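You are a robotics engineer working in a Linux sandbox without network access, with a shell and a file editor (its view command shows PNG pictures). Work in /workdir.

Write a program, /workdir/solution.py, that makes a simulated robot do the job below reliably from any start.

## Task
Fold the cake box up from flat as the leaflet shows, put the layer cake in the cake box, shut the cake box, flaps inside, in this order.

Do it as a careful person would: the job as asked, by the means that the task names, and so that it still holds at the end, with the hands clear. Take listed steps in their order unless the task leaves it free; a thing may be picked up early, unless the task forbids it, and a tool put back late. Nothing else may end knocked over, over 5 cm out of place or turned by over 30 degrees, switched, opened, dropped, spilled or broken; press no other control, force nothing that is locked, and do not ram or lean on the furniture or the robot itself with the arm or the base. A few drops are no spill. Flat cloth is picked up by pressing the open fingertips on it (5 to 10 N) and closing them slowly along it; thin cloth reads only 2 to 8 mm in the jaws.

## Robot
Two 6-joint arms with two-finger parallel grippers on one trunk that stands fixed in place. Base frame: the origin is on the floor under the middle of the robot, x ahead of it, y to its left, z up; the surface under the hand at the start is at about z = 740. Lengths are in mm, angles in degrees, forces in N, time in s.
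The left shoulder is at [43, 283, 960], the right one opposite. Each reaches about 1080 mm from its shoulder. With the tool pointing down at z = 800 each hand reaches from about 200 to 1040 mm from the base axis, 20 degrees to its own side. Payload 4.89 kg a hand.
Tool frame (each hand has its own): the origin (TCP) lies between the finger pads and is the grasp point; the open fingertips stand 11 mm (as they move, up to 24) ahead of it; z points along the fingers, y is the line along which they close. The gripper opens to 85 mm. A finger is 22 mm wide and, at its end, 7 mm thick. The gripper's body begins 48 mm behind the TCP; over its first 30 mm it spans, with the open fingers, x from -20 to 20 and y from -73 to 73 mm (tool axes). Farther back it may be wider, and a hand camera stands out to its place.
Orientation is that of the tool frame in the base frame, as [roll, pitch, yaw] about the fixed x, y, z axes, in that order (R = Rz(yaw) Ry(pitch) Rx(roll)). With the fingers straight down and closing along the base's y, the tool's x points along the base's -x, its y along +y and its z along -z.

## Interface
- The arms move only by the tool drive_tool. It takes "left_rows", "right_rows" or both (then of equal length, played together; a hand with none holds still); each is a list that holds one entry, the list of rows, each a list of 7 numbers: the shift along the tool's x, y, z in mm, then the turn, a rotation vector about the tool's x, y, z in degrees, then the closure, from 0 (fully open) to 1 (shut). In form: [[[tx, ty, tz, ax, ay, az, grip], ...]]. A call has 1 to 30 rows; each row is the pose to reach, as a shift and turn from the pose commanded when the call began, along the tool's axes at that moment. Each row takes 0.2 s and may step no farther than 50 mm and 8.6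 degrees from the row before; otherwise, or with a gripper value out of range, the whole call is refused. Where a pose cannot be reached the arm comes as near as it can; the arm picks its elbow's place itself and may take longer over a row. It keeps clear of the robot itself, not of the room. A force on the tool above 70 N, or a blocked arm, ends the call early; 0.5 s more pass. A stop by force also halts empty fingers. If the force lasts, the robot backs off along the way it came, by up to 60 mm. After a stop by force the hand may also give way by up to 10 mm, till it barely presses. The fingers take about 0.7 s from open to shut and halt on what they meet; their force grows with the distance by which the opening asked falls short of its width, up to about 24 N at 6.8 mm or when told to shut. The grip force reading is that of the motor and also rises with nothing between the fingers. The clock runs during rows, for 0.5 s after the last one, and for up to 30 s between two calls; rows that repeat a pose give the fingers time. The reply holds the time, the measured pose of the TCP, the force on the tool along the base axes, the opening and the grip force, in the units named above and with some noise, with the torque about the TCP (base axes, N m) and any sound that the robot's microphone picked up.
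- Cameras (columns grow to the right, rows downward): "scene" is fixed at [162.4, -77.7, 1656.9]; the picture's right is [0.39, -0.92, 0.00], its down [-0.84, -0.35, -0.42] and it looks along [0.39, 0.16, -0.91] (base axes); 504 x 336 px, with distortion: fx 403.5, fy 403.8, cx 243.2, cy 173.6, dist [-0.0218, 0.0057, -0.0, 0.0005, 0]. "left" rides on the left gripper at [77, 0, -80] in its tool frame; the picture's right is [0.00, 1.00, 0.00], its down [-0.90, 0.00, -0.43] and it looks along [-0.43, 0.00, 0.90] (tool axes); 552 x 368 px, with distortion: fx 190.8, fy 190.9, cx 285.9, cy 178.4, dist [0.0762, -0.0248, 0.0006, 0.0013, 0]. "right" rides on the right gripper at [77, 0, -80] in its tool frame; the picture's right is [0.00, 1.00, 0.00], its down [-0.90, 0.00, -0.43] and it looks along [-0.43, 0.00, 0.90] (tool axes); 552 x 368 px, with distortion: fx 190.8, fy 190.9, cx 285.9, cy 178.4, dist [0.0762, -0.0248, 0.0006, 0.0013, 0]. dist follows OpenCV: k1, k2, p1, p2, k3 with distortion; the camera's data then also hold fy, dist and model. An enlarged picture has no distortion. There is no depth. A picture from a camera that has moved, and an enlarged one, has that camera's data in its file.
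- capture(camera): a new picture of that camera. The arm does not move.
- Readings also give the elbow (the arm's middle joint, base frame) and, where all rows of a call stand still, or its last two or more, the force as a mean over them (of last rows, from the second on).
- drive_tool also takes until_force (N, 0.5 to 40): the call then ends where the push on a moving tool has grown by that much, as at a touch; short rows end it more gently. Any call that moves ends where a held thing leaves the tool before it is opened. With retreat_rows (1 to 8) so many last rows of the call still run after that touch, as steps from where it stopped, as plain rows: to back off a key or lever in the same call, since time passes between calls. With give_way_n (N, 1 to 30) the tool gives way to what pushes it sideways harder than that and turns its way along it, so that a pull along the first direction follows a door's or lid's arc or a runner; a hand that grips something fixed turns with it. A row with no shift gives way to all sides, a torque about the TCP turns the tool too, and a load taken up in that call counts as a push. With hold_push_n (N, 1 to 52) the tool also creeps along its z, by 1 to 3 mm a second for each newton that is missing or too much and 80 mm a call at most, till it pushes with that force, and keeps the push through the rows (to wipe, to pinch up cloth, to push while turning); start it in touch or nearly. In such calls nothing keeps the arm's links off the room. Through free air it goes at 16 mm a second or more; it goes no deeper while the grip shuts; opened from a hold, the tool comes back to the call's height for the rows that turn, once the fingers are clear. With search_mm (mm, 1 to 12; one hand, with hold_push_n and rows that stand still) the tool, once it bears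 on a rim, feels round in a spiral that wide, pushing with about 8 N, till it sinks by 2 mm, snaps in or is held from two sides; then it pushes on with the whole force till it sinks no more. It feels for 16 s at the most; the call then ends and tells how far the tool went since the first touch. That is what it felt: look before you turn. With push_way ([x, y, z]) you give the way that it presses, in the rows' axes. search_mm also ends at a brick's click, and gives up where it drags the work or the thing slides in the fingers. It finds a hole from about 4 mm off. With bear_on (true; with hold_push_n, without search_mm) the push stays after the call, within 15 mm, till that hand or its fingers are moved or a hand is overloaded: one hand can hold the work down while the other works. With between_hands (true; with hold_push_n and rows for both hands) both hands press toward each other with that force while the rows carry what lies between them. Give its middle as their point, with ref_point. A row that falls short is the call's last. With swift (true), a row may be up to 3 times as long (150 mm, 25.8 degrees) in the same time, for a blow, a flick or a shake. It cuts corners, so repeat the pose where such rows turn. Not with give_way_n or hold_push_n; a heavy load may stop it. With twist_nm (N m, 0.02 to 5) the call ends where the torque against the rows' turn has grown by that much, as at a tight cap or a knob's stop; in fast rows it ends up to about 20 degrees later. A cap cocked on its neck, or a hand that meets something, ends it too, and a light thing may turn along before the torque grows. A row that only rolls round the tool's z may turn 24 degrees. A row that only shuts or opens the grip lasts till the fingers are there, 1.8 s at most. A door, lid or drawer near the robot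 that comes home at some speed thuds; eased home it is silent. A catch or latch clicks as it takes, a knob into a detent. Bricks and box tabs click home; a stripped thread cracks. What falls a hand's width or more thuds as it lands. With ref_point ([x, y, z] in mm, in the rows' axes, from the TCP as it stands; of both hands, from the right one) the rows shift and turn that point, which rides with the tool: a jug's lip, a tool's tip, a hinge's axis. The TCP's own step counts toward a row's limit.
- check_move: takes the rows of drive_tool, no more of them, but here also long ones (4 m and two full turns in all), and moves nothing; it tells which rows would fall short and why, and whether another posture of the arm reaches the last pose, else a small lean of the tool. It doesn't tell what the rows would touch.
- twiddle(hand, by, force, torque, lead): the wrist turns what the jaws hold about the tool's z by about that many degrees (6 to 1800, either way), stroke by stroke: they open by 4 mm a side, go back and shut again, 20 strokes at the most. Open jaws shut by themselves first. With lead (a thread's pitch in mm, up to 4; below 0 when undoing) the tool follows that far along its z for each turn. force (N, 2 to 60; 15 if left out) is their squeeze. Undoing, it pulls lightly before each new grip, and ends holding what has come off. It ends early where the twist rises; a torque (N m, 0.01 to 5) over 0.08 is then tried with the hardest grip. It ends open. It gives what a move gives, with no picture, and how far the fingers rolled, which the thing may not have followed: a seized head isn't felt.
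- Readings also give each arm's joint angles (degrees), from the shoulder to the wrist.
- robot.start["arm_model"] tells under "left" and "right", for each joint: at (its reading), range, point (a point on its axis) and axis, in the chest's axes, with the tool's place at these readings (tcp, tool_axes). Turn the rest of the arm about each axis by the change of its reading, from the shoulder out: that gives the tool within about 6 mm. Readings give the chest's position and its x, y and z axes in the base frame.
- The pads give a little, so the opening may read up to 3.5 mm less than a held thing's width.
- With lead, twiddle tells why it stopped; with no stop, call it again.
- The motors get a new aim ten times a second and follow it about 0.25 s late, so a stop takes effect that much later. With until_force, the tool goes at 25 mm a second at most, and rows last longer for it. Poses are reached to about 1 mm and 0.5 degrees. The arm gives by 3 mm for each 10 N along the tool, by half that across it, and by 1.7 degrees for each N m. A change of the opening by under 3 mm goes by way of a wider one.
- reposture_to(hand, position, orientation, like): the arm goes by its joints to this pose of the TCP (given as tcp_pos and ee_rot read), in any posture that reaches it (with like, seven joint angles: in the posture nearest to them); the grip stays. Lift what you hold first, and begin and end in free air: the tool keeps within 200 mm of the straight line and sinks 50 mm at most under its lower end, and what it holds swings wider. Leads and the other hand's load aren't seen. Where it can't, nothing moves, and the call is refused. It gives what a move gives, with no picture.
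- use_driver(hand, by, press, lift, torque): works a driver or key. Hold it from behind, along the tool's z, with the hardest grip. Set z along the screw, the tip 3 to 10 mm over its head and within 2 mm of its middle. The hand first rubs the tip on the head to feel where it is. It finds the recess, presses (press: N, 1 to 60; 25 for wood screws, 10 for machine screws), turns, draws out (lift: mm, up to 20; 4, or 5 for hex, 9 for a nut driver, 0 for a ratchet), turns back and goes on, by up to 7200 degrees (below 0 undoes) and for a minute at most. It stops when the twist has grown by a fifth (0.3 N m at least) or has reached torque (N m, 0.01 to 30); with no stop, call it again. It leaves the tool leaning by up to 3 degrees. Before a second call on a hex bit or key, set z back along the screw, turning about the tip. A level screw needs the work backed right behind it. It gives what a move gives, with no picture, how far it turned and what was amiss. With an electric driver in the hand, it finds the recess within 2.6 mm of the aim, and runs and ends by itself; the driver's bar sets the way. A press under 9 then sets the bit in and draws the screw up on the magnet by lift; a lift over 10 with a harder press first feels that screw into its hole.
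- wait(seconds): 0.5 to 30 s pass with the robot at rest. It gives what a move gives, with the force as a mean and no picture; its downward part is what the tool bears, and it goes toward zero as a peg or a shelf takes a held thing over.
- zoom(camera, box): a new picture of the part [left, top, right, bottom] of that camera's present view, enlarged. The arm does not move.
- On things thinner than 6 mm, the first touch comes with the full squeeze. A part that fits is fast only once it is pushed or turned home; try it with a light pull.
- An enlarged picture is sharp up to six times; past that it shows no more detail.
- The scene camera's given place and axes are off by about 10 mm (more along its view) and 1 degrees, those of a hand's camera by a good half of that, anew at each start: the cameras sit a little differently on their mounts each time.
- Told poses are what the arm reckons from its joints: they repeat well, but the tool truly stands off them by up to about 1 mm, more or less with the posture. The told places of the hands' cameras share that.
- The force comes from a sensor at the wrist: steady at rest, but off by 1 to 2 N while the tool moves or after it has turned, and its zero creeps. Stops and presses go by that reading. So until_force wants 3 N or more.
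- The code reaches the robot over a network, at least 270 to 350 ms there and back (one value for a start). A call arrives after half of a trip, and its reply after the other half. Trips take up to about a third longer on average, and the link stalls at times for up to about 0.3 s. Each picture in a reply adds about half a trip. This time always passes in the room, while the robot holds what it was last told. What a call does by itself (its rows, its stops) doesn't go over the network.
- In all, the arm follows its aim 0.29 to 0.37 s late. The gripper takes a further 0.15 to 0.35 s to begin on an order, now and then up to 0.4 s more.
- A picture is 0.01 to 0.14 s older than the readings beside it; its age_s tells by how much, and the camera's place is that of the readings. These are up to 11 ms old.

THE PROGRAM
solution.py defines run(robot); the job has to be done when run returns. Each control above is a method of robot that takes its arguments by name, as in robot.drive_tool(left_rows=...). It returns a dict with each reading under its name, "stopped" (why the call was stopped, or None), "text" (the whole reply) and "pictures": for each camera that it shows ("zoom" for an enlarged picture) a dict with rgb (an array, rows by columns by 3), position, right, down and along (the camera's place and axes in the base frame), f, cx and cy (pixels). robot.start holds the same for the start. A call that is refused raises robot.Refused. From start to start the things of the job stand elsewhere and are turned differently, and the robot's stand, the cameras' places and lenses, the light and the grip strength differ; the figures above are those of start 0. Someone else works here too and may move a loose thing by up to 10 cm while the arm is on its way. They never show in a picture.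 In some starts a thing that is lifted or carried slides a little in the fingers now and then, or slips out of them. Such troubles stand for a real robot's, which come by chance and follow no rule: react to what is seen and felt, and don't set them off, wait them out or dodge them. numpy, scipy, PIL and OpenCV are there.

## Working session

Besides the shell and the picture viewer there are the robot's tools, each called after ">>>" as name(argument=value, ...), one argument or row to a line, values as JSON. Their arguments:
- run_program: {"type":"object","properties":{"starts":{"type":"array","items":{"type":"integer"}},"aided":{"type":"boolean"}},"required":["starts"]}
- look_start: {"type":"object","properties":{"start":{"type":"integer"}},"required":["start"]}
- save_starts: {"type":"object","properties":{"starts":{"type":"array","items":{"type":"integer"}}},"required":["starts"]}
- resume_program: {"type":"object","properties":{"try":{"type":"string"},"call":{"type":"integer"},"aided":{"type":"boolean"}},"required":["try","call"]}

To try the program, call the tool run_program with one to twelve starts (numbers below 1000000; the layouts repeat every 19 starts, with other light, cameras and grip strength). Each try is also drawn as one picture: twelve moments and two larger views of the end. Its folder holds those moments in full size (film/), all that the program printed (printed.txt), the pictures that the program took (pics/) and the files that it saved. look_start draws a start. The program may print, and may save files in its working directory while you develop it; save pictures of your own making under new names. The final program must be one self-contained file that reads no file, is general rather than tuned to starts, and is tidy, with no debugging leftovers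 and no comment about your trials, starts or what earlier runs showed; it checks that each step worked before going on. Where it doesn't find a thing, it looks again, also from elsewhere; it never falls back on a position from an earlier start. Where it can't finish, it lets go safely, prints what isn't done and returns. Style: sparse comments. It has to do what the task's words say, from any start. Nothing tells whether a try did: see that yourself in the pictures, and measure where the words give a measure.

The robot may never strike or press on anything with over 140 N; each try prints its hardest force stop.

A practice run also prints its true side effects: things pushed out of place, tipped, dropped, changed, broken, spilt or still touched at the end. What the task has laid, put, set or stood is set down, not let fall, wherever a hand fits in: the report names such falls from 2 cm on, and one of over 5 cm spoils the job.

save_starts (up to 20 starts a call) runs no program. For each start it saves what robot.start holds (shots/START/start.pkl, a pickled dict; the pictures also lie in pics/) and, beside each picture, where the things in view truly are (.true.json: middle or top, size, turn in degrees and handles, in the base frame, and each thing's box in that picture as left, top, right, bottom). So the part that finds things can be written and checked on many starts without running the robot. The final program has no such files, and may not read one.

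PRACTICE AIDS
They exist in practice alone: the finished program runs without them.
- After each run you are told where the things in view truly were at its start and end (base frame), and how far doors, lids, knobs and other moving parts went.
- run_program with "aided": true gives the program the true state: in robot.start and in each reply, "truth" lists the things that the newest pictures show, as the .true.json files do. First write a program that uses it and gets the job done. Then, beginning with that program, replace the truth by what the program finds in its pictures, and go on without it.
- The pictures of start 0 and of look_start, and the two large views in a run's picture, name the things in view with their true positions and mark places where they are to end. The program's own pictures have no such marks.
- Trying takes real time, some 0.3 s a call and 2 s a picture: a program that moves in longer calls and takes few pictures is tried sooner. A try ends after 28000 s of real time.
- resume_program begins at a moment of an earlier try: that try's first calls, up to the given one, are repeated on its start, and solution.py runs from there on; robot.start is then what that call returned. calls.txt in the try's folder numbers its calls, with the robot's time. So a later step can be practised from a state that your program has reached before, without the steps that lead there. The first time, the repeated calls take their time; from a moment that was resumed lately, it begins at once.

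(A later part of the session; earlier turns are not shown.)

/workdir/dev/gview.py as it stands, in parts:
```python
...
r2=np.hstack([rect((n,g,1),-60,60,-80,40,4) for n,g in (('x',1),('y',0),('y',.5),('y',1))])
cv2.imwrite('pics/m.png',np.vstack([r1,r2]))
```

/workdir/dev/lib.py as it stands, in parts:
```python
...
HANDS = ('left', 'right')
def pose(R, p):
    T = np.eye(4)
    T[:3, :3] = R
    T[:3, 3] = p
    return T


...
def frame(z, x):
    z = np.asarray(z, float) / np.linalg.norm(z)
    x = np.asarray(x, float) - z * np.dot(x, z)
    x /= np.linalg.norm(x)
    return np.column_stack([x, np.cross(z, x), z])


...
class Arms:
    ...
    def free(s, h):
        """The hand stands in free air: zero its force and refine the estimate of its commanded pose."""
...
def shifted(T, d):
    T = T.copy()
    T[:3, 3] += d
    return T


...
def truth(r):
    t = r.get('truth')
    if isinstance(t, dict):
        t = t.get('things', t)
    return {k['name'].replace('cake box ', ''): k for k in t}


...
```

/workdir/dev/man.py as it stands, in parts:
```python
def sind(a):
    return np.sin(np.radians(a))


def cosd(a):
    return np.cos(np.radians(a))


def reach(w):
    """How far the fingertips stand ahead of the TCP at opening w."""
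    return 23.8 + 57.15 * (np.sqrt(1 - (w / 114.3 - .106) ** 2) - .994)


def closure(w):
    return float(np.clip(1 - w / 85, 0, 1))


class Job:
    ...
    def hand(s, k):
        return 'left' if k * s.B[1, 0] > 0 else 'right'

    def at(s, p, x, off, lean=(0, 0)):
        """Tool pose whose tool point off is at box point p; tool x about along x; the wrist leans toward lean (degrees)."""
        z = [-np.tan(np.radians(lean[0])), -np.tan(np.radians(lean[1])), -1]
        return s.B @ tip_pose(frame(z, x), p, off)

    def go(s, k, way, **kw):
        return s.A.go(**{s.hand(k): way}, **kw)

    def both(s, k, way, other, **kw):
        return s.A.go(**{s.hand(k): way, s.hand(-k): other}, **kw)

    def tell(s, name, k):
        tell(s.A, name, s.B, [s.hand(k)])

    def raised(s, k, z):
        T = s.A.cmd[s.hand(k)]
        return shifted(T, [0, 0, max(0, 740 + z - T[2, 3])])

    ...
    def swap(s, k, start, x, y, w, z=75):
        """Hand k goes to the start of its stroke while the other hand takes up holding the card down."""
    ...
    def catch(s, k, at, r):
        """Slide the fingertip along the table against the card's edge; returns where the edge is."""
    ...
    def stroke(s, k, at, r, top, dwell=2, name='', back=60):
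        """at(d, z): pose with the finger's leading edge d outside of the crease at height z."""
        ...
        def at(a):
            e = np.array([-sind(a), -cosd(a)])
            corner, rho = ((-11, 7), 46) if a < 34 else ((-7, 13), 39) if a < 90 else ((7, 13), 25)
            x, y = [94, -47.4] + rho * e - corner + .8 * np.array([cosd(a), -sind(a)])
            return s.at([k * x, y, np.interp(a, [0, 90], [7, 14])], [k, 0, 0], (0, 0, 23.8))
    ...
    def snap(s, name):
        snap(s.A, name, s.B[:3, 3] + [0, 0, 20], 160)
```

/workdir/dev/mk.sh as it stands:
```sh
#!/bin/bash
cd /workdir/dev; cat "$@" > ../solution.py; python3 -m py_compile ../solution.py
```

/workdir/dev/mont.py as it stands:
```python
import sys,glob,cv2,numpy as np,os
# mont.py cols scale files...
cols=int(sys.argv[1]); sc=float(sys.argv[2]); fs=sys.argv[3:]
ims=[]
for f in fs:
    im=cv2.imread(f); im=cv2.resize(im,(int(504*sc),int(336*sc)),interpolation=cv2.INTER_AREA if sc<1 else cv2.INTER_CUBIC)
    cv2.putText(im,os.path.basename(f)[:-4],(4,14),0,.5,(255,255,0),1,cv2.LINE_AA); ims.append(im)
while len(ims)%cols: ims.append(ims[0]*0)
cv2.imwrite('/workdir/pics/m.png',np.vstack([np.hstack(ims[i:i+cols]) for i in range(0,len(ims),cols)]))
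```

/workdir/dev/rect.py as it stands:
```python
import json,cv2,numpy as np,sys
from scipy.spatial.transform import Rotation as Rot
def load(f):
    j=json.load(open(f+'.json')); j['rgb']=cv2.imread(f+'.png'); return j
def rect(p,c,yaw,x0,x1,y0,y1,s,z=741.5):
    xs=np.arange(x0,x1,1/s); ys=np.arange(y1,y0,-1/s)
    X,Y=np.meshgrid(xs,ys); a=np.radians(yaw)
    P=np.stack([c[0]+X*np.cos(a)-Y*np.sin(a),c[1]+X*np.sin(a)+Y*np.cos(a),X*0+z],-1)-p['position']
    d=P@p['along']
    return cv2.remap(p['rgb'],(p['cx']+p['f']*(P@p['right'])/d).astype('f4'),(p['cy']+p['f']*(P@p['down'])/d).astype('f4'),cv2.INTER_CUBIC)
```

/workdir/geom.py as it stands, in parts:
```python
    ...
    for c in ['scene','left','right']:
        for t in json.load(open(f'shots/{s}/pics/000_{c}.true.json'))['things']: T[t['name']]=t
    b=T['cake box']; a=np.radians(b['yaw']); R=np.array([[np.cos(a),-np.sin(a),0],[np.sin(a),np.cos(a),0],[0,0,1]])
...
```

>>> run_program(
  starts=[18],
  aided=true,
)

```text
start 18: the program ran to its end; ended at 19 s after 11 calls; force stops 0; side effects: none; picture: runs/023_start18/film.png
truly, at the start (base frame, mm): cake box middle [515.0, 159.0, 741.0], turned 94.0 degrees; layer cake middle [536.0, -103.0, 767.0], turned 105.0 degrees; cake box inside top [514.0, 159.0, 742.0], turned 94.0 degrees; cake board middle [536.0, -103.0, 746.0], turned 101.0 degrees; cake box left side middle [524.0, 47.0, 741.0], turned to -0.0 degrees (shut 90.0, open 0.0); cake box left front ear middle [598.0, 53.0, 741.0], turned to -0.0 degrees (shut 90.0, open 0.0); cake box right front ear middle [580.0, 276.0, 741.0], turned to -0.0 degrees (shut 90.0, open 0.0); cake box right side middle [506.0, 271.0, 741.0], turned to -0.0 degrees (shut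 90.0, open 0.0); cake box left lid wing middle [383.0, 46.0, 741.0], turned to 0.0 degrees (shut 90.0, open 0.0); box leaflet middle [830.0, 229.0, 873.0], turned -84.0 degrees; cake box front wall middle [586.0, 164.0, 741.0], turned to -0.0 degrees (shut 90.0, open 0.0); cake box wall top middle [609.0, 166.0, 741.0], turned to -0.0 degrees (shut 90.0, open 0.0); cake box inner wall middle [632.0, 168.0, 741.0], turned to -0.0 degrees (shut 90.0, open 0.0); cake box back wall middle [445.0, 153.0, 741.0], turned to 0.0 degrees (shut 90.0, open 0.0); cake box right lid wing middle [367.0, 250.0, 741.0], turned to 0.0 degrees (shut 90.0, open 0.0); cake box lid middle [378.0, 148.0, 741.0], turned to 0.0 degrees (shut 90.0, open 0.0)
truly, at the end (base frame, mm): cake box middle [525.0, 199.0, 741.0], turned 84.0 degrees; layer cake middle [536.0, -103.0, 767.0], turned 105.0 degrees; cake box inside top [524.0, 199.0, 742.0], turned 84.0 degrees; cake box back wall middle [455.0, 206.0, 741.0], turned to 0.0 degrees (shut 90.0, open 0.0); cake box right side middle [537.0, 310.0, 741.0], turned to 0.5 degrees (shut 90.0, open 0.0); cake box front wall middle [595.0, 191.0, 741.0], turned to 0.3 degrees (shut 90.0, open 0.0); cake box right front ear middle [611.0, 302.0, 741.0], turned to 0.0 degrees (shut 90.0, open 0.0); cake box lid middle [388.0, 213.0, 741.0], turned to -0.0 degrees (shut 90.0, open 0.0); cake box wall top middle [618.0, 189.0, 741.0], turned to 0.0 degrees (shut 90.0, open 0.0); cake box right lid wing middle [396.0, 316.0, 741.0], turned to 0.3 degrees (shut 90.0, open 0.0); cake box inner wall middle [641.0, 186.0, 741.0], turned to -0.0 degrees (shut 90.0, open 0.0); cake box left side middle [513.0, 87.0, 741.0], turned to 0.4 degrees (shut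 90.0, open 0.0); cake box lid flap middle [325.0, 220.0, 741.0], turned to -0.0 degrees (shut 90.0, open 0.0); cake box left front ear middle [587.0, 80.0, 741.0], turned to 0.2 degrees (shut 90.0, open 0.0); cake box left lid wing middle [374.0, 112.0, 741.0], turned to 0.2 degrees (shut 90.0, open 0.0); cake board middle [536.0, -103.0, 746.0], turned 101.0 degrees
truly, parts that move: cake box left side turns from 90 (shut) to 0 (open) degrees: -0 at the start, -0 to 0.4 on the way, 0.4 at the end; cake box left front ear turns from 90 (shut) to 0 (open) degrees: -0 at the start, -0 to 0.2 on the way, 0.2 at the end; cake box right front ear turns from 90 (shut) to 0 (open) degrees: -0 at the start, -0 to -0 on the way, 0 at the end; cake box right side turns from 90 (shut) to 0 (open) degrees: -0 at the start, -0 to 0.5 on the way, 0.5 at the end; cake box left lid wing turns from 90 (shut) to 0 (open) degrees: 0 at the start, 0 to 0.2 on the way, 0.2 at the end; cake box front wall turns from 90 (shut) to 0 (open) degrees: -0 at the start, -0 to 0.3 on the way, 0.3 at the end; cake box wall top turns from 90 (shut) to 0 (open) degrees: -0 at the start, -0 to -0 on the way, 0 at the end; cake box inner wall turns from 90 (shut) to 0 (open) degrees: -0 at the start, -0 to -0 on the way, -0 at the end
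pressed t=11 l p[-0.1 29.8 12.0] f[1.8 3.0 16.4] w85.6 box 515,159,741 y94 t0 
dragged t=15 l p[86.2 2.8 9.7] f[-6.7 0.6 12.3] w87.2 box 525,198,741 y84 t0 RS=0
time_s: 14.8
left_tcp_pos: [506.2, 244.8, 749.7]
left_ee_rot: [179.3, -0.1, 24.3]
left_force: [4.4, -7.8, 7.2]
left_ft_torque: [0.05, 0.84, 0.11]
left_grip_width: 87.2
left_gripper_force: 2.6
left_joint angles: [4.9, 25.8, 0.0, 128.0, 154.2, 89.4, -150.9]
left_elbow: [243.8, 397.1, 1343.0]
right_tcp_pos: [540.7, -147.3, 1022.3]
right_ee_rot: [-180.0, 0.0, -180.0]
right_force: [0.2, -0.5, 0.7]
right_ft_torque: [0.09, 0.01, -0.01]
right_grip_width: 85.2
right_gripper_force: 0.1
right_joint angles: [15.6, 8.4, 0.0, 98.9, 107.3, 90.0, 15.6]
right_elbow: [118.0, -397.1, 1380.0]
left joints allow a turn about the tool's z of: [20.0, -320.0]
chest position: [-0.3, -0.2, 960.2]
chest axes: [[1.0, 0.0, 0.0003], [0.0, 1.0, 0.0002], [-0.0003, -0.0002, 1.0]] ['stopped', 'text', 'time_s', 'left_tcp_pos', 'left_ee_rot', 'left_force', 'left_ft_torque', 'left_grip_width', 'left_gripper_force', 'left_joint angles', 'left_elbow', 'right_tcp_pos', 'right_ee_rot', 'right_force', 'right_ft_torque', 'right_grip_width', 'right_gripper_force', 'right_joint angles', 'right_elbow', "left joints allow a turn about the tool's z of", 'chest position', 'chest axes', 'truth', 'pictures']
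expect [518.6 218.1 743. ] 24.20000730700033
   stop: stopped in row 3 (left hand): the held thing left the tool; the comman
  >  box 525,199,741 y84 t0 RS=0
```

```bash
cd /workdir && python3 - <<'E'
import sys; sys.path.insert(0,'dev')
from rect import *
import glob
fs=sorted(glob.glob('runs/023_start18/pics/*zoom.json'))
ims=[]
for f,(y0,y1) in zip(fs,((-150,0),(70,225))):
    p=load(f[:-5]); 
    im=rect(p,(515,159),94.3,-10,145,y0,y1,5)
    for x in range(0,145,10):
        cv2.line(im,((x+10)*5,0),((x+10)*5,8),(255,255,255)); cv2.putText(im,str(x),((x+10)*5-8,20),0,.35,(255,255,255))
    for y in range(y0,y1,10):
        cv2.line(im,(0,(y1-y)*5),(8,(y1-y)*5),(255,255,255)); cv2.putText(im,str(y),(10,(y1-y)*5+4),0,.35,(255,255,255))
    ims.append(im[:750])
cv2.imwrite('pics/m.png',np.hstack(ims))
for s in range(19):
    T={}
    for c in ['scene','left','right']:
        for t in json.load(open(f'shots/{s}/pics/000_{c}.true.json'))['things']: T[t['name']]=t
    print(s,*[(T[n]['centre'][:2],T[n]['yaw']) if n in T else None for n in ('cake box','layer cake','box leaflet')])
E
```

```text
0 ([437.0, 150.0], -40.0) ([497.0, -134.0], -42.0) ([782.0, 163.0], -97.0)
1 ([358.0, 244.0], -68.0) ([419.0, -29.0], 81.0) ([719.0, 265.0], -78.0)
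2 ([460.0, 197.0], -32.0) ([469.0, -185.0], -112.0) ([752.0, 175.0], -88.0)
3 ([410.0, 207.0], -73.0) ([479.0, -180.0], 59.0) ([778.0, 289.0], -77.0)
4 ([503.0, 224.0], -149.0) ([541.0, -186.0], 53.0) ([802.0, 284.0], -88.0)
5 ([430.0, 112.0], -49.0) ([423.0, -150.0], -45.0) ([774.0, 17.0], -100.0)
6 ([451.0, 128.0], -10.0) ([477.0, -171.0], -24.0) ([754.0, 38.0], -103.0)
7 ([406.0, 194.0], -108.0) ([422.0, -131.0], 176.0) ([730.0, 160.0], -90.0)
8 ([437.0, 212.0], -157.0) ([516.0, -201.0], -50.0) ([712.0, 268.0], -76.0)
9 ([369.0, 84.0], -12.0) ([384.0, -264.0], -54.0) ([659.0, 187.0], -92.0)
10 ([529.0, 203.0], -8.0) ([505.0, -196.0], -21.0) ([793.0, 139.0], -94.0)
11 ([410.0, 248.0], -153.0) ([470.0, -252.0], -147.0) ([716.0, 193.0], -96.0)
12 ([392.0, 143.0], 102.0) ([456.0, -172.0], -87.0) ([732.0, 113.0], -87.0)
13 ([779.0, 71.0], -141.0) ([625.0, -81.0], -49.0) None
14 ([496.0, 174.0], 7.0) ([481.0, -179.0], -3.0) ([765.0, 216.0], -98.0)
15 ([801.0, 126.0], -23.0) ([673.0, -141.0], -156.0) None
16 ([429.0, 234.0], -116.0) ([579.0, -224.0], 87.0) ([759.0, 113.0], -90.0)
17 ([468.0, 142.0], 78.0) ([568.0, -209.0], 155.0) ([726.0, 146.0], -88.0)
18 ([515.0, 159.0], 94.0) ([536.0, -103.0], 105.0) ([830.0, 229.0], -84.0)
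```

View /workdir/pics/m.png

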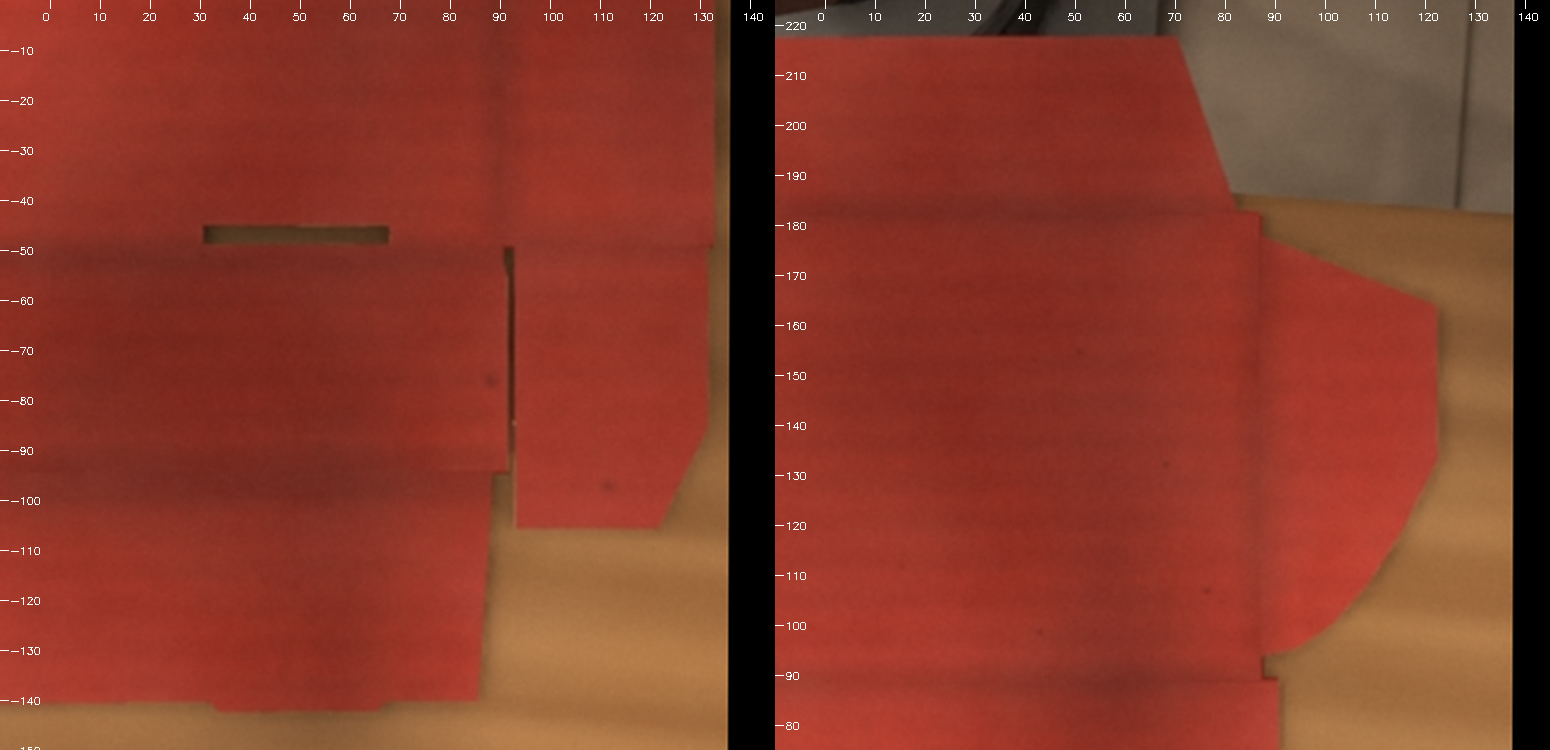

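View /workdir/pics/all_scene.png

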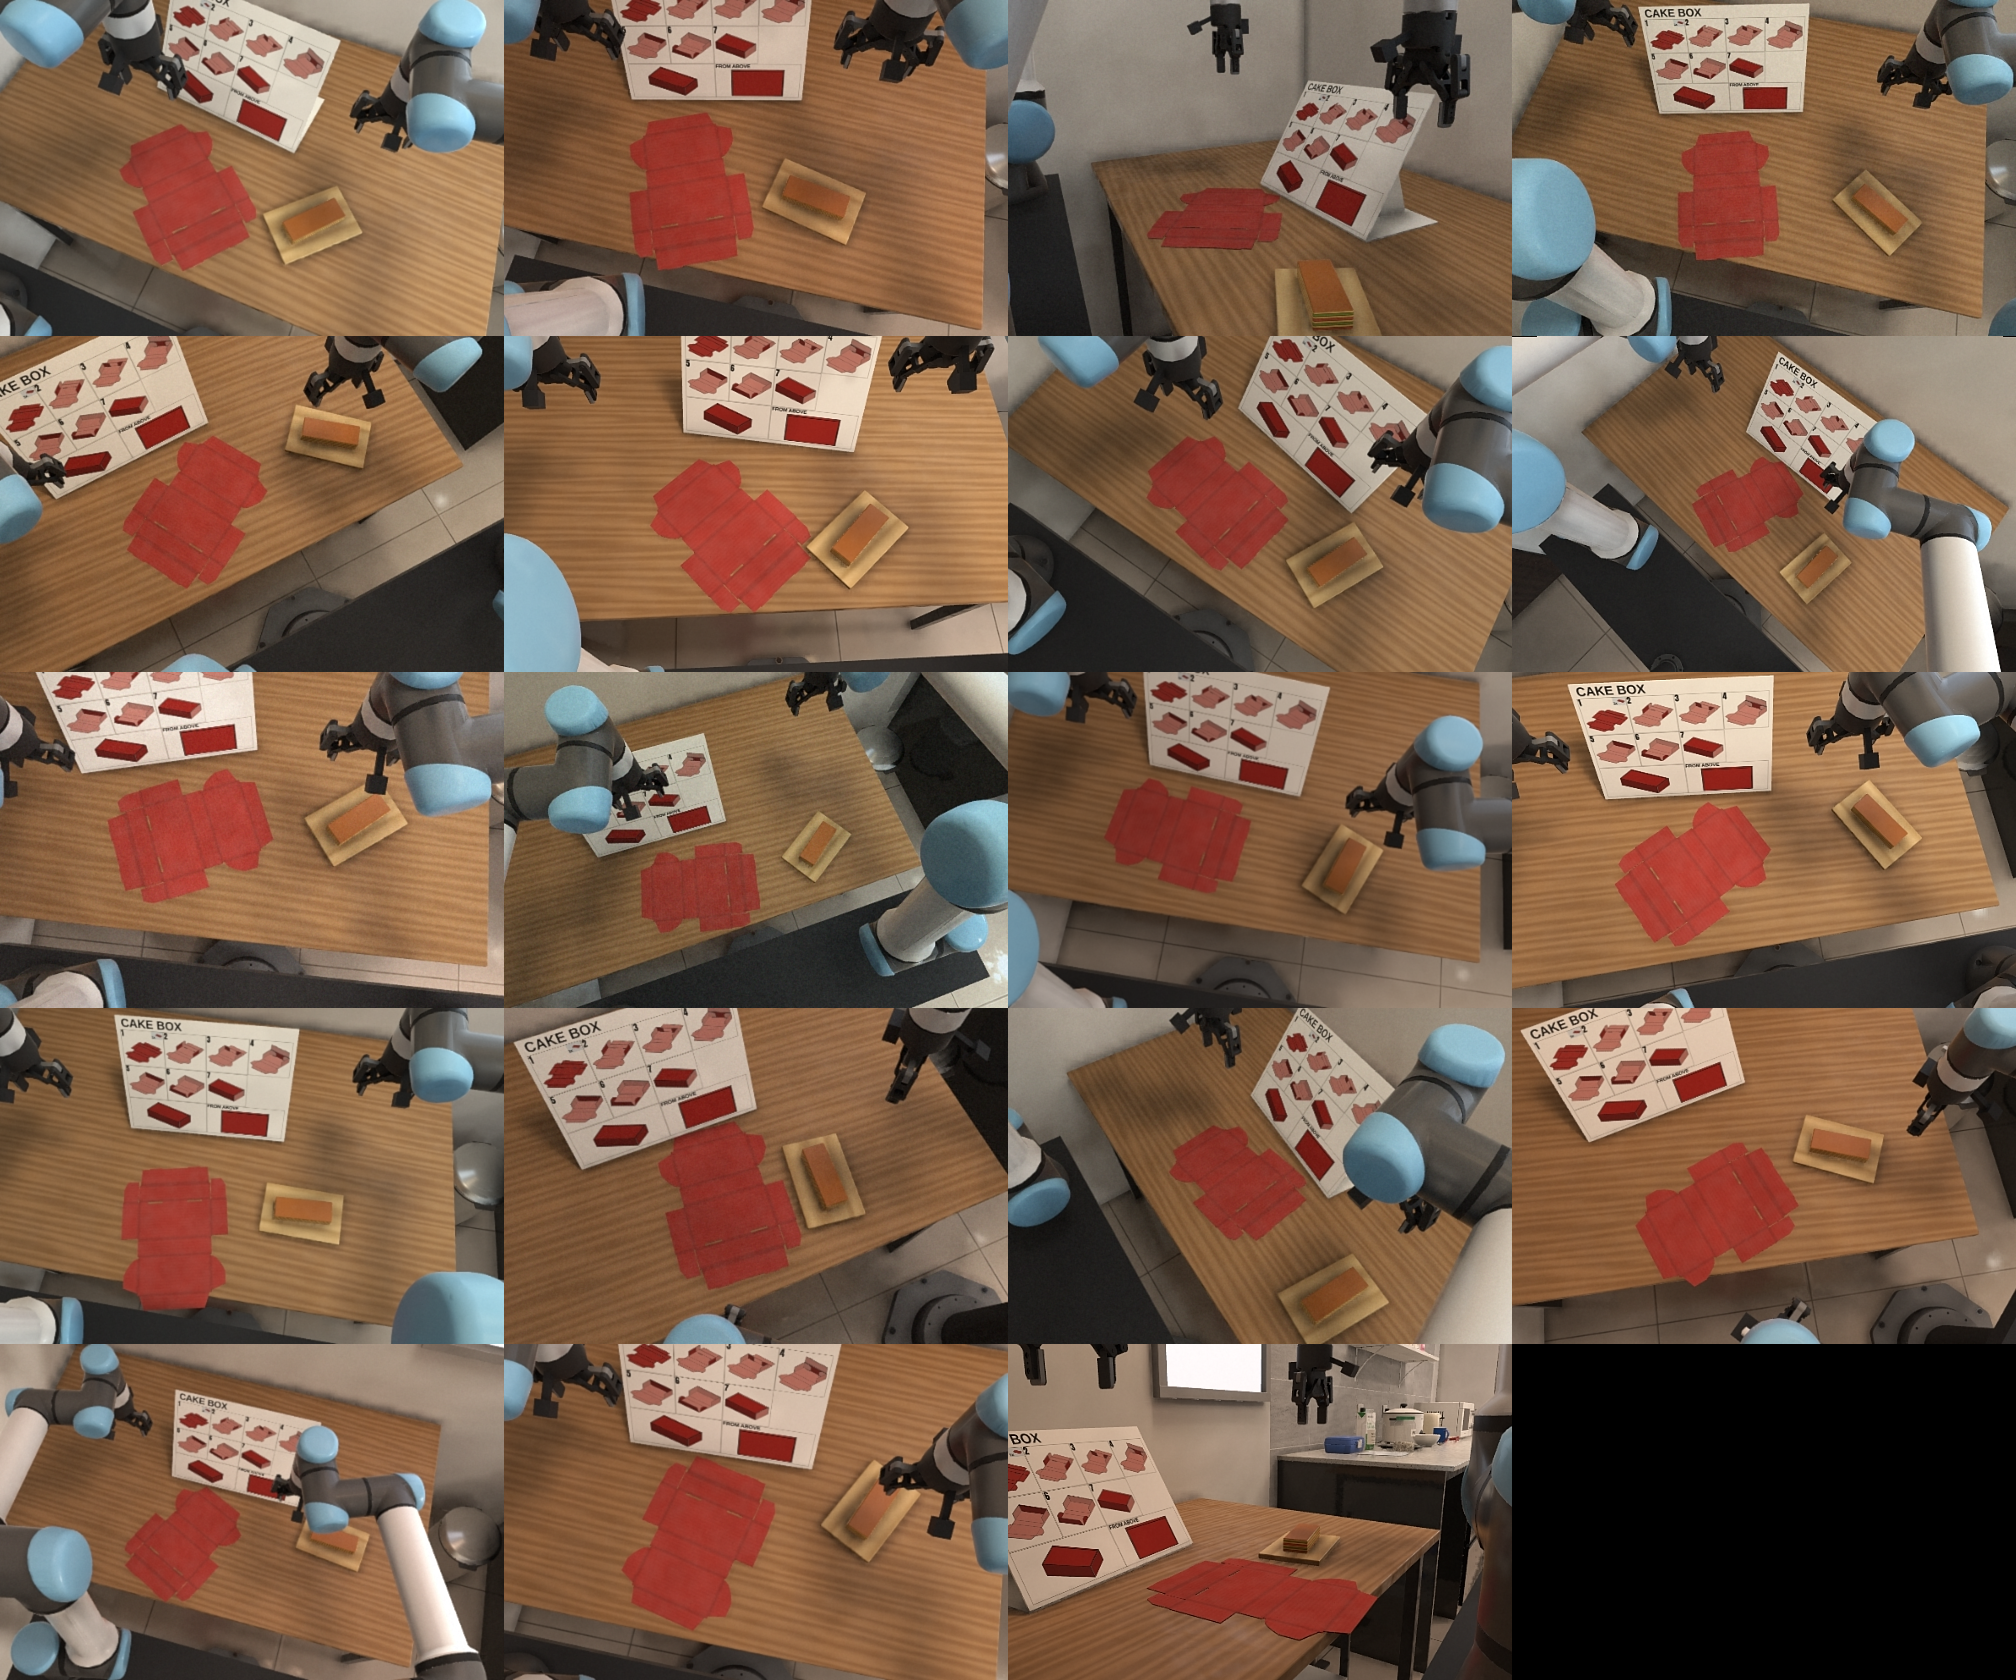

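```bash
cd /workdir
tail -3 runs/022_start18/calls.txt
cat > dev/e11.py <<'E'

def run(robot):
    J = Job(robot); A = J.A
    k = -1 if J.hand(-1) == 'left' else 1
    print([l for l in robot.start['text'].split('\n') if 'click' in l])
    J.go(k, [J.raised(k, 120)])
    wing = lambda k: lambda d, z: J.at([k * (87.5 + d), 150, z], [k, 0, 0], (-11, 0, 23.8))
    for j in (k, -k):
        J.swap(j, (wing(j)(40, 0), 1), 35, 130, 40)
        J.stroke(j, wing(j), 34.8, 178, name='wing')
    J.snap('w1')
    v = 1 if J.B[0, 1] > 0 else -1
    flap = lambda d, z: J.at([-k * 35, 183.6 + d, z], [0, -1, 0], (11, 0, 23.8))
    J.go(-k, [J.raised(-k, 90), flap(40, 66), flap(40, 8)])
    A.free(J.hand(-k))
    J.stroke(-k, flap, 34, 178, name='flap')
    J.snap('w2')
    J.both(k, [J.raised(k, 150)], [J.raised(-k, 150)])
    J.tell('clear', k)
    J.snap('w3')
E
dev/mk.sh lib.py man.py e11.py
```

```text
56 120.5 s zoom
57 122.1 s drive_tool
58 123.7 s drive_tool
```

```bash
cd /workdir && sed -i 's/35, 130, 40/35, 113, 30/; s/v = 1 if J.B\[0, 1\] > 0 else -1/v = 1 if J.B[0, 1] < 0 else -1/; s/\[0, -1, 0\], (11, 0, 23.8))/[0, v, 0], (-11 * v, 0, 23.8))/' dev/e11.py && dev/mk.sh lib.py man.py e11.py
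```

```text
(no output)
```

>>> resume_program(
  try="022_start18",
  call=58,
  aided=true,
)

```text
start 18: the program ran to its end; ended at 188 s after 33 calls; force stops 0; side effects: none; picture: runs/024_start18/film.png
truly, at the start (base frame, mm): cake box middle [515.0, 159.0, 741.0], turned 94.0 degrees; layer cake middle [536.0, -103.0, 767.0], turned 105.0 degrees; cake box inside top [514.0, 159.0, 742.0], turned 94.0 degrees; cake board middle [536.0, -103.0, 746.0], turned 101.0 degrees; cake box left side middle [524.0, 47.0, 741.0], turned to -0.0 degrees (shut 90.0, open 0.0); cake box left front ear middle [598.0, 53.0, 741.0], turned to -0.0 degrees (shut 90.0, open 0.0); cake box right front ear middle [580.0, 276.0, 741.0], turned to -0.0 degrees (shut 90.0, open 0.0); cake box right side middle [506.0, 271.0, 741.0], turned to -0.0 degrees (shut 90.0, open 0.0); cake box left lid wing middle [383.0, 46.0, 741.0], turned to 0.0 degrees (shut 90.0, open 0.0); box leaflet middle [830.0, 229.0, 873.0], turned -84.0 degrees; cake box front wall middle [586.0, 164.0, 741.0], turned to -0.0 degrees (shut 90.0, open 0.0); cake box wall top middle [609.0, 166.0, 741.0], turned to -0.0 degrees (shut 90.0, open 0.0); cake box inner wall middle [632.0, 168.0, 741.0], turned to -0.0 degrees (shut 90.0, open 0.0); cake box back wall middle [445.0, 153.0, 741.0], turned to 0.0 degrees (shut 90.0, open 0.0); cake box right lid wing middle [367.0, 250.0, 741.0], turned to 0.0 degrees (shut 90.0, open 0.0); cake box lid middle [378.0, 148.0, 741.0], turned to 0.0 degrees (shut 90.0, open 0.0)
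truly, at the end (base frame, mm): cake box middle [519.0, 159.0, 741.0], turned 94.0 degrees; layer cake middle [536.0, -103.0, 767.0], turned 105.0 degrees; cake box inside top [517.0, 159.0, 742.0], turned 94.0 degrees; cake box lid flap middle [336.0, 145.0, 758.0], turned to 92.8 degrees (shut 90.0, open 0.0); cake box right lid wing middle [372.0, 235.0, 756.0], turned to 91.9 degrees (shut 90.0, open 0.0); cake box lid middle [381.0, 149.0, 741.0], turned to 0.1 degrees (shut 90.0, open 0.0); cake box back wall middle [448.0, 154.0, 741.0], turned to -0.2 degrees (shut 90.0, open 0.0); cake box left lid wing middle [385.0, 62.0, 756.0], turned to 92.0 degrees (shut 90.0, open 0.0); cake box right side middle [511.0, 250.0, 762.0], turned to 89.5 degrees (shut 90.0, open 0.0); cake box wall top middle [566.0, 163.0, 783.0], turned to 92.5 degrees (shut 90.0, open 0.0); cake box inner wall middle [563.0, 163.0, 762.0], turned to 86.5 degrees (shut 90.0, open 0.0); cake box right front ear middle [561.0, 227.0, 762.0], turned to 89.6 degrees (shut 90.0, open 0.0); cake box front wall middle [568.0, 163.0, 762.0], turned to 89.3 degrees (shut 90.0, open 0.0); cake box left side middle [526.0, 68.0, 762.0], turned to 89.5 degrees (shut 90.0, open 0.0); cake board middle [536.0, -103.0, 746.0], turned 101.0 degrees; box leaflet middle [830.0, 229.0, 873.0], turned -84.0 degrees
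truly, parts that move: cake box left side turns from 90 (shut) to 0 (open) degrees: -0 at the start, -0 to 89.5 on the way, 89.5 at the end; cake box left front ear turns from 90 (shut) to 0 (open) degrees: -0 at the start, -0 to -0 on the way, -0 at the end; cake box right front ear turns from 90 (shut) to 0 (open) degrees: -0 at the start, -0 to 90 on the way, 89.6 at the end; cake box right side turns from 90 (shut) to 0 (open) degrees: -0 at the start, -0 to 89.5 on the way, 89.5 at the end; cake box left lid wing turns from 90 (shut) to 0 (open) degrees: 0 at the start, 0 to 172 on the way, 92 at the end; cake box front wall turns from 90 (shut) to 0 (open) degrees: -0 at the start, -0 to 90.6 on the way, 89.3 at the end; cake box wall top turns from 90 (shut) to 0 (open) degrees: -0 at the start, -0 to 94.3 on the way, 92.5 at the end; cake box inner wall turns from 90 (shut) to 0 (open) degrees: -0 at the start, -0 to 127 on the way, 86.5 at the end
[]
   catch z -0.5 d 31.4 at [33.7 -0.1] push 9.8 fz 4.9
wing top t=141 l p[70.5 150.4 28.9] f[2.4 0.5 10.0] box 518,158,741 y94 t0 LS=90 RS=90 RE=90 FW=89 WT=93 IW=86 RW=172
wing rest t=142 l p[114.4 150.0 49.4] f[0.7 -0.6 -0.4] box 518,158,741 y94 t0 LS=90 RS=90 RE=90 FW=89 WT=93 IW=86 RW=92
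   catch z -0.6 d 32.6 at [36.0 0.1] push 11.9 fz 4.9
wing top t=157 r p[-70.9 150.5 29.4] f[-3.7 1.8 9.5] box 518,159,741 y94 t0 LS=90 RS=90 RE=90 FW=89 WT=93 IW=86 LW=172 RW=92
wing rest t=159 r p[-115.7 150.3 50.5] f[-0.2 -0.6 0.5] box 518,159,741 y94 t0 LS=90 RS=90 RE=90 FW=89 WT=93 IW=86 LW=92 RW=92
  > w1 box 518,159,741 y94 t0 LS=90 RS=90 RE=90 FW=89 WT=93 IW=86 LW=92 RW=92
   catch z -6.4 d 30.6 at [33.8 -6.4] push 6.6 fz 0.6
flap top t=180 r p[-34.9 170.1 28.3] f[-1.7 10.8 20.3] box 519,159,741 y94 t0 LS=90 RS=90 RE=90 FW=89 WT=92 IW=86 LW=92 RW=92 FL=172
flap rest t=182 r p[-35.8 211.0 42.5] f[0.2 -0.6 -1.3] box 519,159,741 y94 t0 LS=90 RS=90 RE=90 FW=89 WT=92 IW=86 LW=92 RW=92 FL=93
  > w2 box 519,159,741 y94 t0 LS=90 RS=90 RE=90 FW=89 WT=92 IW=86 LW=92 RW=92 FL=93
   stop: stopped in row 3 (left hand): the held thing left the tool; the comman
clear t=186 l p[31.5 113.9 150.4] f[0.1 -0.4 -0.7] w29.2 box 519,159,741 y94 t0 LS=90 RS=90 RE=90 FW=89 WT=92 IW=86 LW=92 RW=92 FL=93
  > w3 box 519,159,741 y94 t0 LS=90 RS=90 RE=90 FW=89 WT=92 IW=86 LW=92 RW=92 FL=93
```

```bash
cd /workdir && tail -3 runs/024_start18/calls.txt
cat > dev/e12.py <<'E'

def run(robot):
    J = Job(robot); A = J.A
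    k = -1 if J.hand(-1) == 'left' else 1
    c = truth(robot.capture(camera='scene'))['layer cake']
    C = lambda z: pose(frame([0, 0, -1], [cosd(c['yaw'] + 180), sind(c['yaw'] + 180), 0]), [*c['centre'][:2], z])
    zg = 757 + reach(52)
    A.go(left=shifted(A.cmd['left'], [0, 150, 50]), right=[(C(890), 0)])
    A.go(right=[C(zg)])
    A.free('right')
    A.go(right=[(C(zg), closure(49))])
    J.tell('grip', -k); print(A.r['right_gripper_force'])
    A.go(right=[C(zg + 45)] * 3)
    J.tell('lifted', -k); print(A.r['right_gripper_force'])
    P = lambda z: J.at([0, 2, z], [-k, 0, 0], (0, 0, reach(52) + 5))
    A.go(right=[P(57)] * 2, step=25)
    A.go(right=[P(8), P(1.2), P(1.2)], step=12)
    J.tell('set', -k)
    A.go(right=[(P(1.2), closure(58))])
    A.go(right=[P(90)])
    J.snap('c1')
    v = 1 if J.B[0, 1] < 0 else -1
    lid = lambda y, z: J.at([-k * 30, y, z], [0, v, 0], (-11 * v, 0, 23.8))
    hold = lambda z: (J.at([k * 60, -46, z], [0, v, 0], (11 * v, 0, 23.8)), 1)
    J.both(-k, [(lid(100, 110), 1), lid(192, 70), lid(192, 8)], [J.raised(k, 200), hold(90), hold(50)])
    for h in HANDS: A.free(h)
    T = A.cmd[J.hand(k)]
    J.go(k, [T] * 5, hold_push_n=25, bear_on=True)
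    J.tell('hold', k)
    at = lambda d, z: lid(49.6 + d, z)
    edge, d, z = J.catch(-k, at, 134.8)
    def arc(a):
        fade = np.interp(a, [45, 90], [1, 0])
        R = 134.8 + (d - 134.8) * fade
        return at(R * cosd(a) + .8 * (1 - fade), R * sind(a) - 10 * (1 - fade) + .4 + z * fade)
    for part in ((1, 2.5, 5, 9, 14, 20), (27, 34, 42), (50, 58, 66, 78, 90)):
        J.go(-k, [arc(a) for a in part])
        J.tell(f'back {part[-1]}', -k)
    def over(b, a, rho=82):
        return at(42 * cosd(b) - rho * cosd(a) + .8 * sind(a), .8 + 42 * sind(b) + rho * sind(a) + .8 * cosd(a))
    for part in (((90, 80), (90, 70), (90, 60)), ((90, 50), (88, 40), (82, 32)), ((78, 26), (78, 20), (78, 14)), ((82, 9), (87, 4), (90, 0), (90, 0)), ((91, -3), (91, -3))):
        J.go(-k, [over(*p) for p in part], step=10)
        J.tell(f'over {part[-1]}', -k)
        if part[-1][1] in (32, 14): J.snap(f'c{part[-1][1]}')
    J.go(-k, [over(90, 5), over(90, 15), J.raised(-k, 150)], step=10)
    J.tell('off', -k)
    J.snap('c3')
    J.go(k, [J.raised(k, 150)])
    A.r = robot.wait(seconds=3)
    J.snap('c4')
E
dev/mk.sh lib.py man.py e12.py
```

```text
89 186.3 s drive_tool
90 186.7 s capture
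91 187.3 s zoom
```

>>> resume_program(
  try="024_start18",
  call=89,
  aided=true,
)

```text
start 18: the program crashed; ended at 237 s after 28 calls; force stops 1, the hardest at 76 N; side effects: cake box roll is still touched; cake box lid is still touched; cake box flap is still touched; picture: runs/025_start18/film.png
truly, at the start (base frame, mm): cake box middle [515.0, 159.0, 741.0], turned 94.0 degrees; layer cake middle [536.0, -103.0, 767.0], turned 105.0 degrees; cake box inside top [514.0, 159.0, 742.0], turned 94.0 degrees; cake board middle [536.0, -103.0, 746.0], turned 101.0 degrees; cake box left side middle [524.0, 47.0, 741.0], turned to -0.0 degrees (shut 90.0, open 0.0); cake box left front ear middle [598.0, 53.0, 741.0], turned to -0.0 degrees (shut 90.0, open 0.0); cake box right front ear middle [580.0, 276.0, 741.0], turned to -0.0 degrees (shut 90.0, open 0.0); cake box right side middle [506.0, 271.0, 741.0], turned to -0.0 degrees (shut 90.0, open 0.0); cake box left lid wing middle [383.0, 46.0, 741.0], turned to 0.0 degrees (shut 90.0, open 0.0); box leaflet middle [830.0, 229.0, 873.0], turned -84.0 degrees; cake box front wall middle [586.0, 164.0, 741.0], turned to -0.0 degrees (shut 90.0, open 0.0); cake box wall top middle [609.0, 166.0, 741.0], turned to -0.0 degrees (shut 90.0, open 0.0); cake box inner wall middle [632.0, 168.0, 741.0], turned to -0.0 degrees (shut 90.0, open 0.0); cake box back wall middle [445.0, 153.0, 741.0], turned to 0.0 degrees (shut 90.0, open 0.0); cake box right lid wing middle [367.0, 250.0, 741.0], turned to 0.0 degrees (shut 90.0, open 0.0); cake box lid middle [378.0, 148.0, 741.0], turned to 0.0 degrees (shut 90.0, open 0.0)
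truly, at the end (base frame, mm): cake box middle [521.0, 159.0, 747.0], turned 95.0 degrees; layer cake middle [521.0, 159.0, 763.0], turned 95.0 degrees; cake box inside top [520.0, 159.0, 748.0], turned 95.0 degrees; cake box lid middle [524.0, 159.0, 807.0], turned to 66.0 degrees (shut 90.0, open 0.0); cake box right front ear middle [565.0, 227.0, 762.0], turned to 89.5 degrees (shut 90.0, open 0.0); cake box lid flap middle [570.0, 164.0, 801.0], turned to 98.0 degrees (shut 90.0, open 0.0); cake box right lid wing middle [522.0, 247.0, 793.0], turned to 91.9 degrees (shut 90.0, open 0.0); cake box wall top middle [574.0, 164.0, 782.0], turned to 98.2 degrees (shut 90.0, open 0.0); cake box left lid wing middle [538.0, 73.0, 793.0], turned to 91.9 degrees (shut 90.0, open 0.0); cake box front wall middle [573.0, 164.0, 762.0], turned to 89.4 degrees (shut 90.0, open 0.0); cake box inner wall middle [569.0, 163.0, 762.0], turned to 82.1 degrees (shut 90.0, open 0.0); cake box right side middle [516.0, 250.0, 768.0], turned to 89.9 degrees (shut 90.0, open 0.0); cake box back wall middle [476.0, 155.0, 774.0], turned to 92.1 degrees (shut 90.0, open 0.0); cake box left side middle [532.0, 69.0, 768.0], turned to 89.9 degrees (shut 90.0, open 0.0); box leaflet middle [830.0, 229.0, 873.0], turned -84.0 degrees; cake board middle [536.0, -103.0, 746.0], turned 101.0 degrees
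truly, parts that move: cake box left side turns from 90 (shut) to 0 (open) degrees: -0 at the start, -0 to 89.9 on the way, 89.9 at the end; cake box left front ear turns from 90 (shut) to 0 (open) degrees: -0 at the start, -0 to -0 on the way, -0 at the end; cake box right front ear turns from 90 (shut) to 0 (open) degrees: -0 at the start, -0 to 89.6 on the way, 89.5 at the end; cake box right side turns from 90 (shut) to 0 (open) degrees: -0 at the start, -0 to 89.9 on the way, 89.9 at the end; cake box left lid wing turns from 90 (shut) to 0 (open) degrees: 0 at the start, 0 to 172 on the way, 91.9 at the end; cake box front wall turns from 90 (shut) to 0 (open) degrees: -0 at the start, -0 to 89.5 on the way, 89.4 at the end; cake box wall top turns from 90 (shut) to 0 (open) degrees: -0 at the start, -0 to 98.3 on the way, 98.2 at the end; cake box inner wall turns from 90 (shut) to 0 (open) degrees: -0 at the start, -0 to 86.5 on the way, 82.1 at the end
[0.3 2.6 27.5] f[-0.6 0.8 -0.4] w52.0 box 519,159,741 y94 t0 LS=90 RS=90 RE=90 FW=89 WT=92 IW=86 LW=92 RW=92 FL=93
  > c1 box 519,159,741 y94 t0 LS=90 RS=90 RE=90 FW=89 WT=92 IW=86 LW=92 RW=92 FL=93
hold t=214 l p[59.3 -57.5 66.8] f[1.2 1.4 23.5] box 519,159,742 y94 t1 LS=90 RS=90 RE=90 FW=89 WT=92 IW=86 LW=92 RW=92 FL=93
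   catch z 0.1 d 131.4 at [134.6 0.1] push 9.4 fz 4.2
back 20 t=222 r p[-30.4 185.4 68.7] f[-0.4 2.7 -0.9] box 519,159,742 y95 t1 LS=90 RS=89 RE=90 FW=89 WT=92 IW=86 BW=12 LID=11 LW=92 RW=92 FL=93
back 42 t=224 r p[-29.8 159.3 112.0] f[0.6 1.6 -0.9] box 519,159,742 y95 t2 LS=89 RS=89 RE=90 FW=89 WT=92 IW=86 BW=31 LID=14 LW=92 RW=92 FL=93
back 90 t=226 r p[-30.4 62.6 149.1] f[-0.1 1.4 -1.3] box 520,159,742 y95 t1 LS=89 RS=89 RE=90 FW=89 WT=92 IW=86 BW=82 LID=10 LW=92 RW=92 FL=93
over (90, 60) t=228 r p[-30.3 21.7 138.3] f[0.4 1.2 0.6] box 520,159,742 y95 t1 LS=89 RS=89 RE=90 FW=89 WT=92 IW=86 BW=92 LID=25 LW=92 RW=92 FL=93
over (82, 32) t=230 r p[-30.3 -2.1 110.4] f[-0.6 0.4 0.9] box 520,159,741 y95 t0 LS=89 RS=89 RE=90 FW=89 WT=92 IW=86 BW=92 LID=52 LW=92 RW=92 FL=93
  > c32 box 520,159,741 y95 t0 LS=89 RS=89 RE=90 FW=89 WT=92 IW=86 BW=92 LID=52 LW=92 RW=92 FL=93
over (78, 14) t=232 r p[-30.0 -8.2 94.2] f[-3.2 8.5 16.9] box 520,159,742 y95 t1 LS=90 RS=90 RE=90 FW=89 WT=94 IW=86 BW=92 LID=66 LW=92 RW=92 FL=98
  > c14 box 520,159,742 y95 t1 LS=90 RS=90 RE=90 FW=89 WT=94 IW=86 BW=92 LID=66 LW=92 RW=92 FL=98
over (90, 0) t=235 r p[-30.0 -16.3 95.9] f[-11.7 27.5 61.7] box 521,159,746 y95 t7 LS=90 RS=90 RE=90 FW=90 WT=98 IW=82 BW=92 LID=66 LW=92 RW=92 FL=98
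   stop: stopped in row 2 (right hand): the force on the tool passed its limit 
Traceback (most recent call last):
  File "solution.py", line 420, in run
    J.go(-k, [over(*p) for p in part], step=10)
    ~~~~^^^^^^^^^^^^^^^^^^^^^^^^^^^^^^^^^^^^^^^
  File "solution.py", line 233, in go
    return s.A.go(**{s.hand(k): way}, **kw)
           ~~~~~~^^^^^^^^^^^^^^^^^^^^^^^^^^
  File "solution.py", line 123, in go
    done = s.play(paths, **kw)
  File "solution.py", line 98, in play
    raise RuntimeError(why)
RuntimeError: stopped in row 2 (right hand): the force on the tool passed its limit at 76 N (the readings are from after the stop); the commanded pose is now the measured one
```

```bash
cd /workdir && d=runs/025_start18; head -8 $d/printed.txt; tail -22 $d/calls.txt | tr '\n' ';'; python3 dev/mont.py 3 1.3 $d/c1.png $d/c32.png $d/c14.png
```

```text
grip t=194 r p[-262.9 1.9 37.5] f[-0.4 0.2 -0.1] w52.0 box 519,159,741 y94 t0 LS=90 RS=90 RE=90 FW=89 WT=92 IW=86 LW=92 RW=92 FL=93
11.1
lifted t=196 r p[-262.9 2.4 82.6] f[-0.3 -0.1 -2.6] w52.0 box 519,159,741 y94 t0 LS=90 RS=90 RE=90 FW=89 WT=92 IW=86 LW=92 RW=92 FL=93
10.9
set t=202 r p[0.3 2.6 27.5] f[-0.6 0.8 -0.4] w52.0 box 519,159,741 y94 t0 LS=90 RS=90 RE=90 FW=89 WT=92 IW=86 LW=92 RW=92 FL=93
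  > c1 box 519,159,741 y94 t0 LS=90 RS=90 RE=90 FW=89 WT=92 IW=86 LW=92 RW=92 FL=93
hold t=214 l p[59.3 -57.5 66.8] f[1.2 1.4 23.5] box 519,159,742 y94 t1 LS=90 RS=90 RE=90 FW=89 WT=92 IW=86 LW=92 RW=92 FL=93
   catch z 0.1 d 131.4 at [134.6 0.1] push 9.4 fz 4.2
96 201.9 s drive_tool;97 203.5 s drive_tool;98 205.1 s drive_tool;99 205.5 s capture;100 206.0 s zoom;101 212.4 s drive_tool;102 214.4 s drive_tool;103 216.2 s drive_tool;104 218.0 s drive_tool;105 219.6 s drive_tool;106 221.9 s drive_tool;107 223.6 s drive_tool;108 225.6 s drive_tool;109 227.8 s drive_tool;110 229.8 s drive_tool;111 230.2 s capture;112 230.8 s zoom;113 232.5 s drive_tool;114 232.9 s capture;115 233.4 s zoom;116 235.4 s drive_tool;117 236.7 s drive_tool;
```

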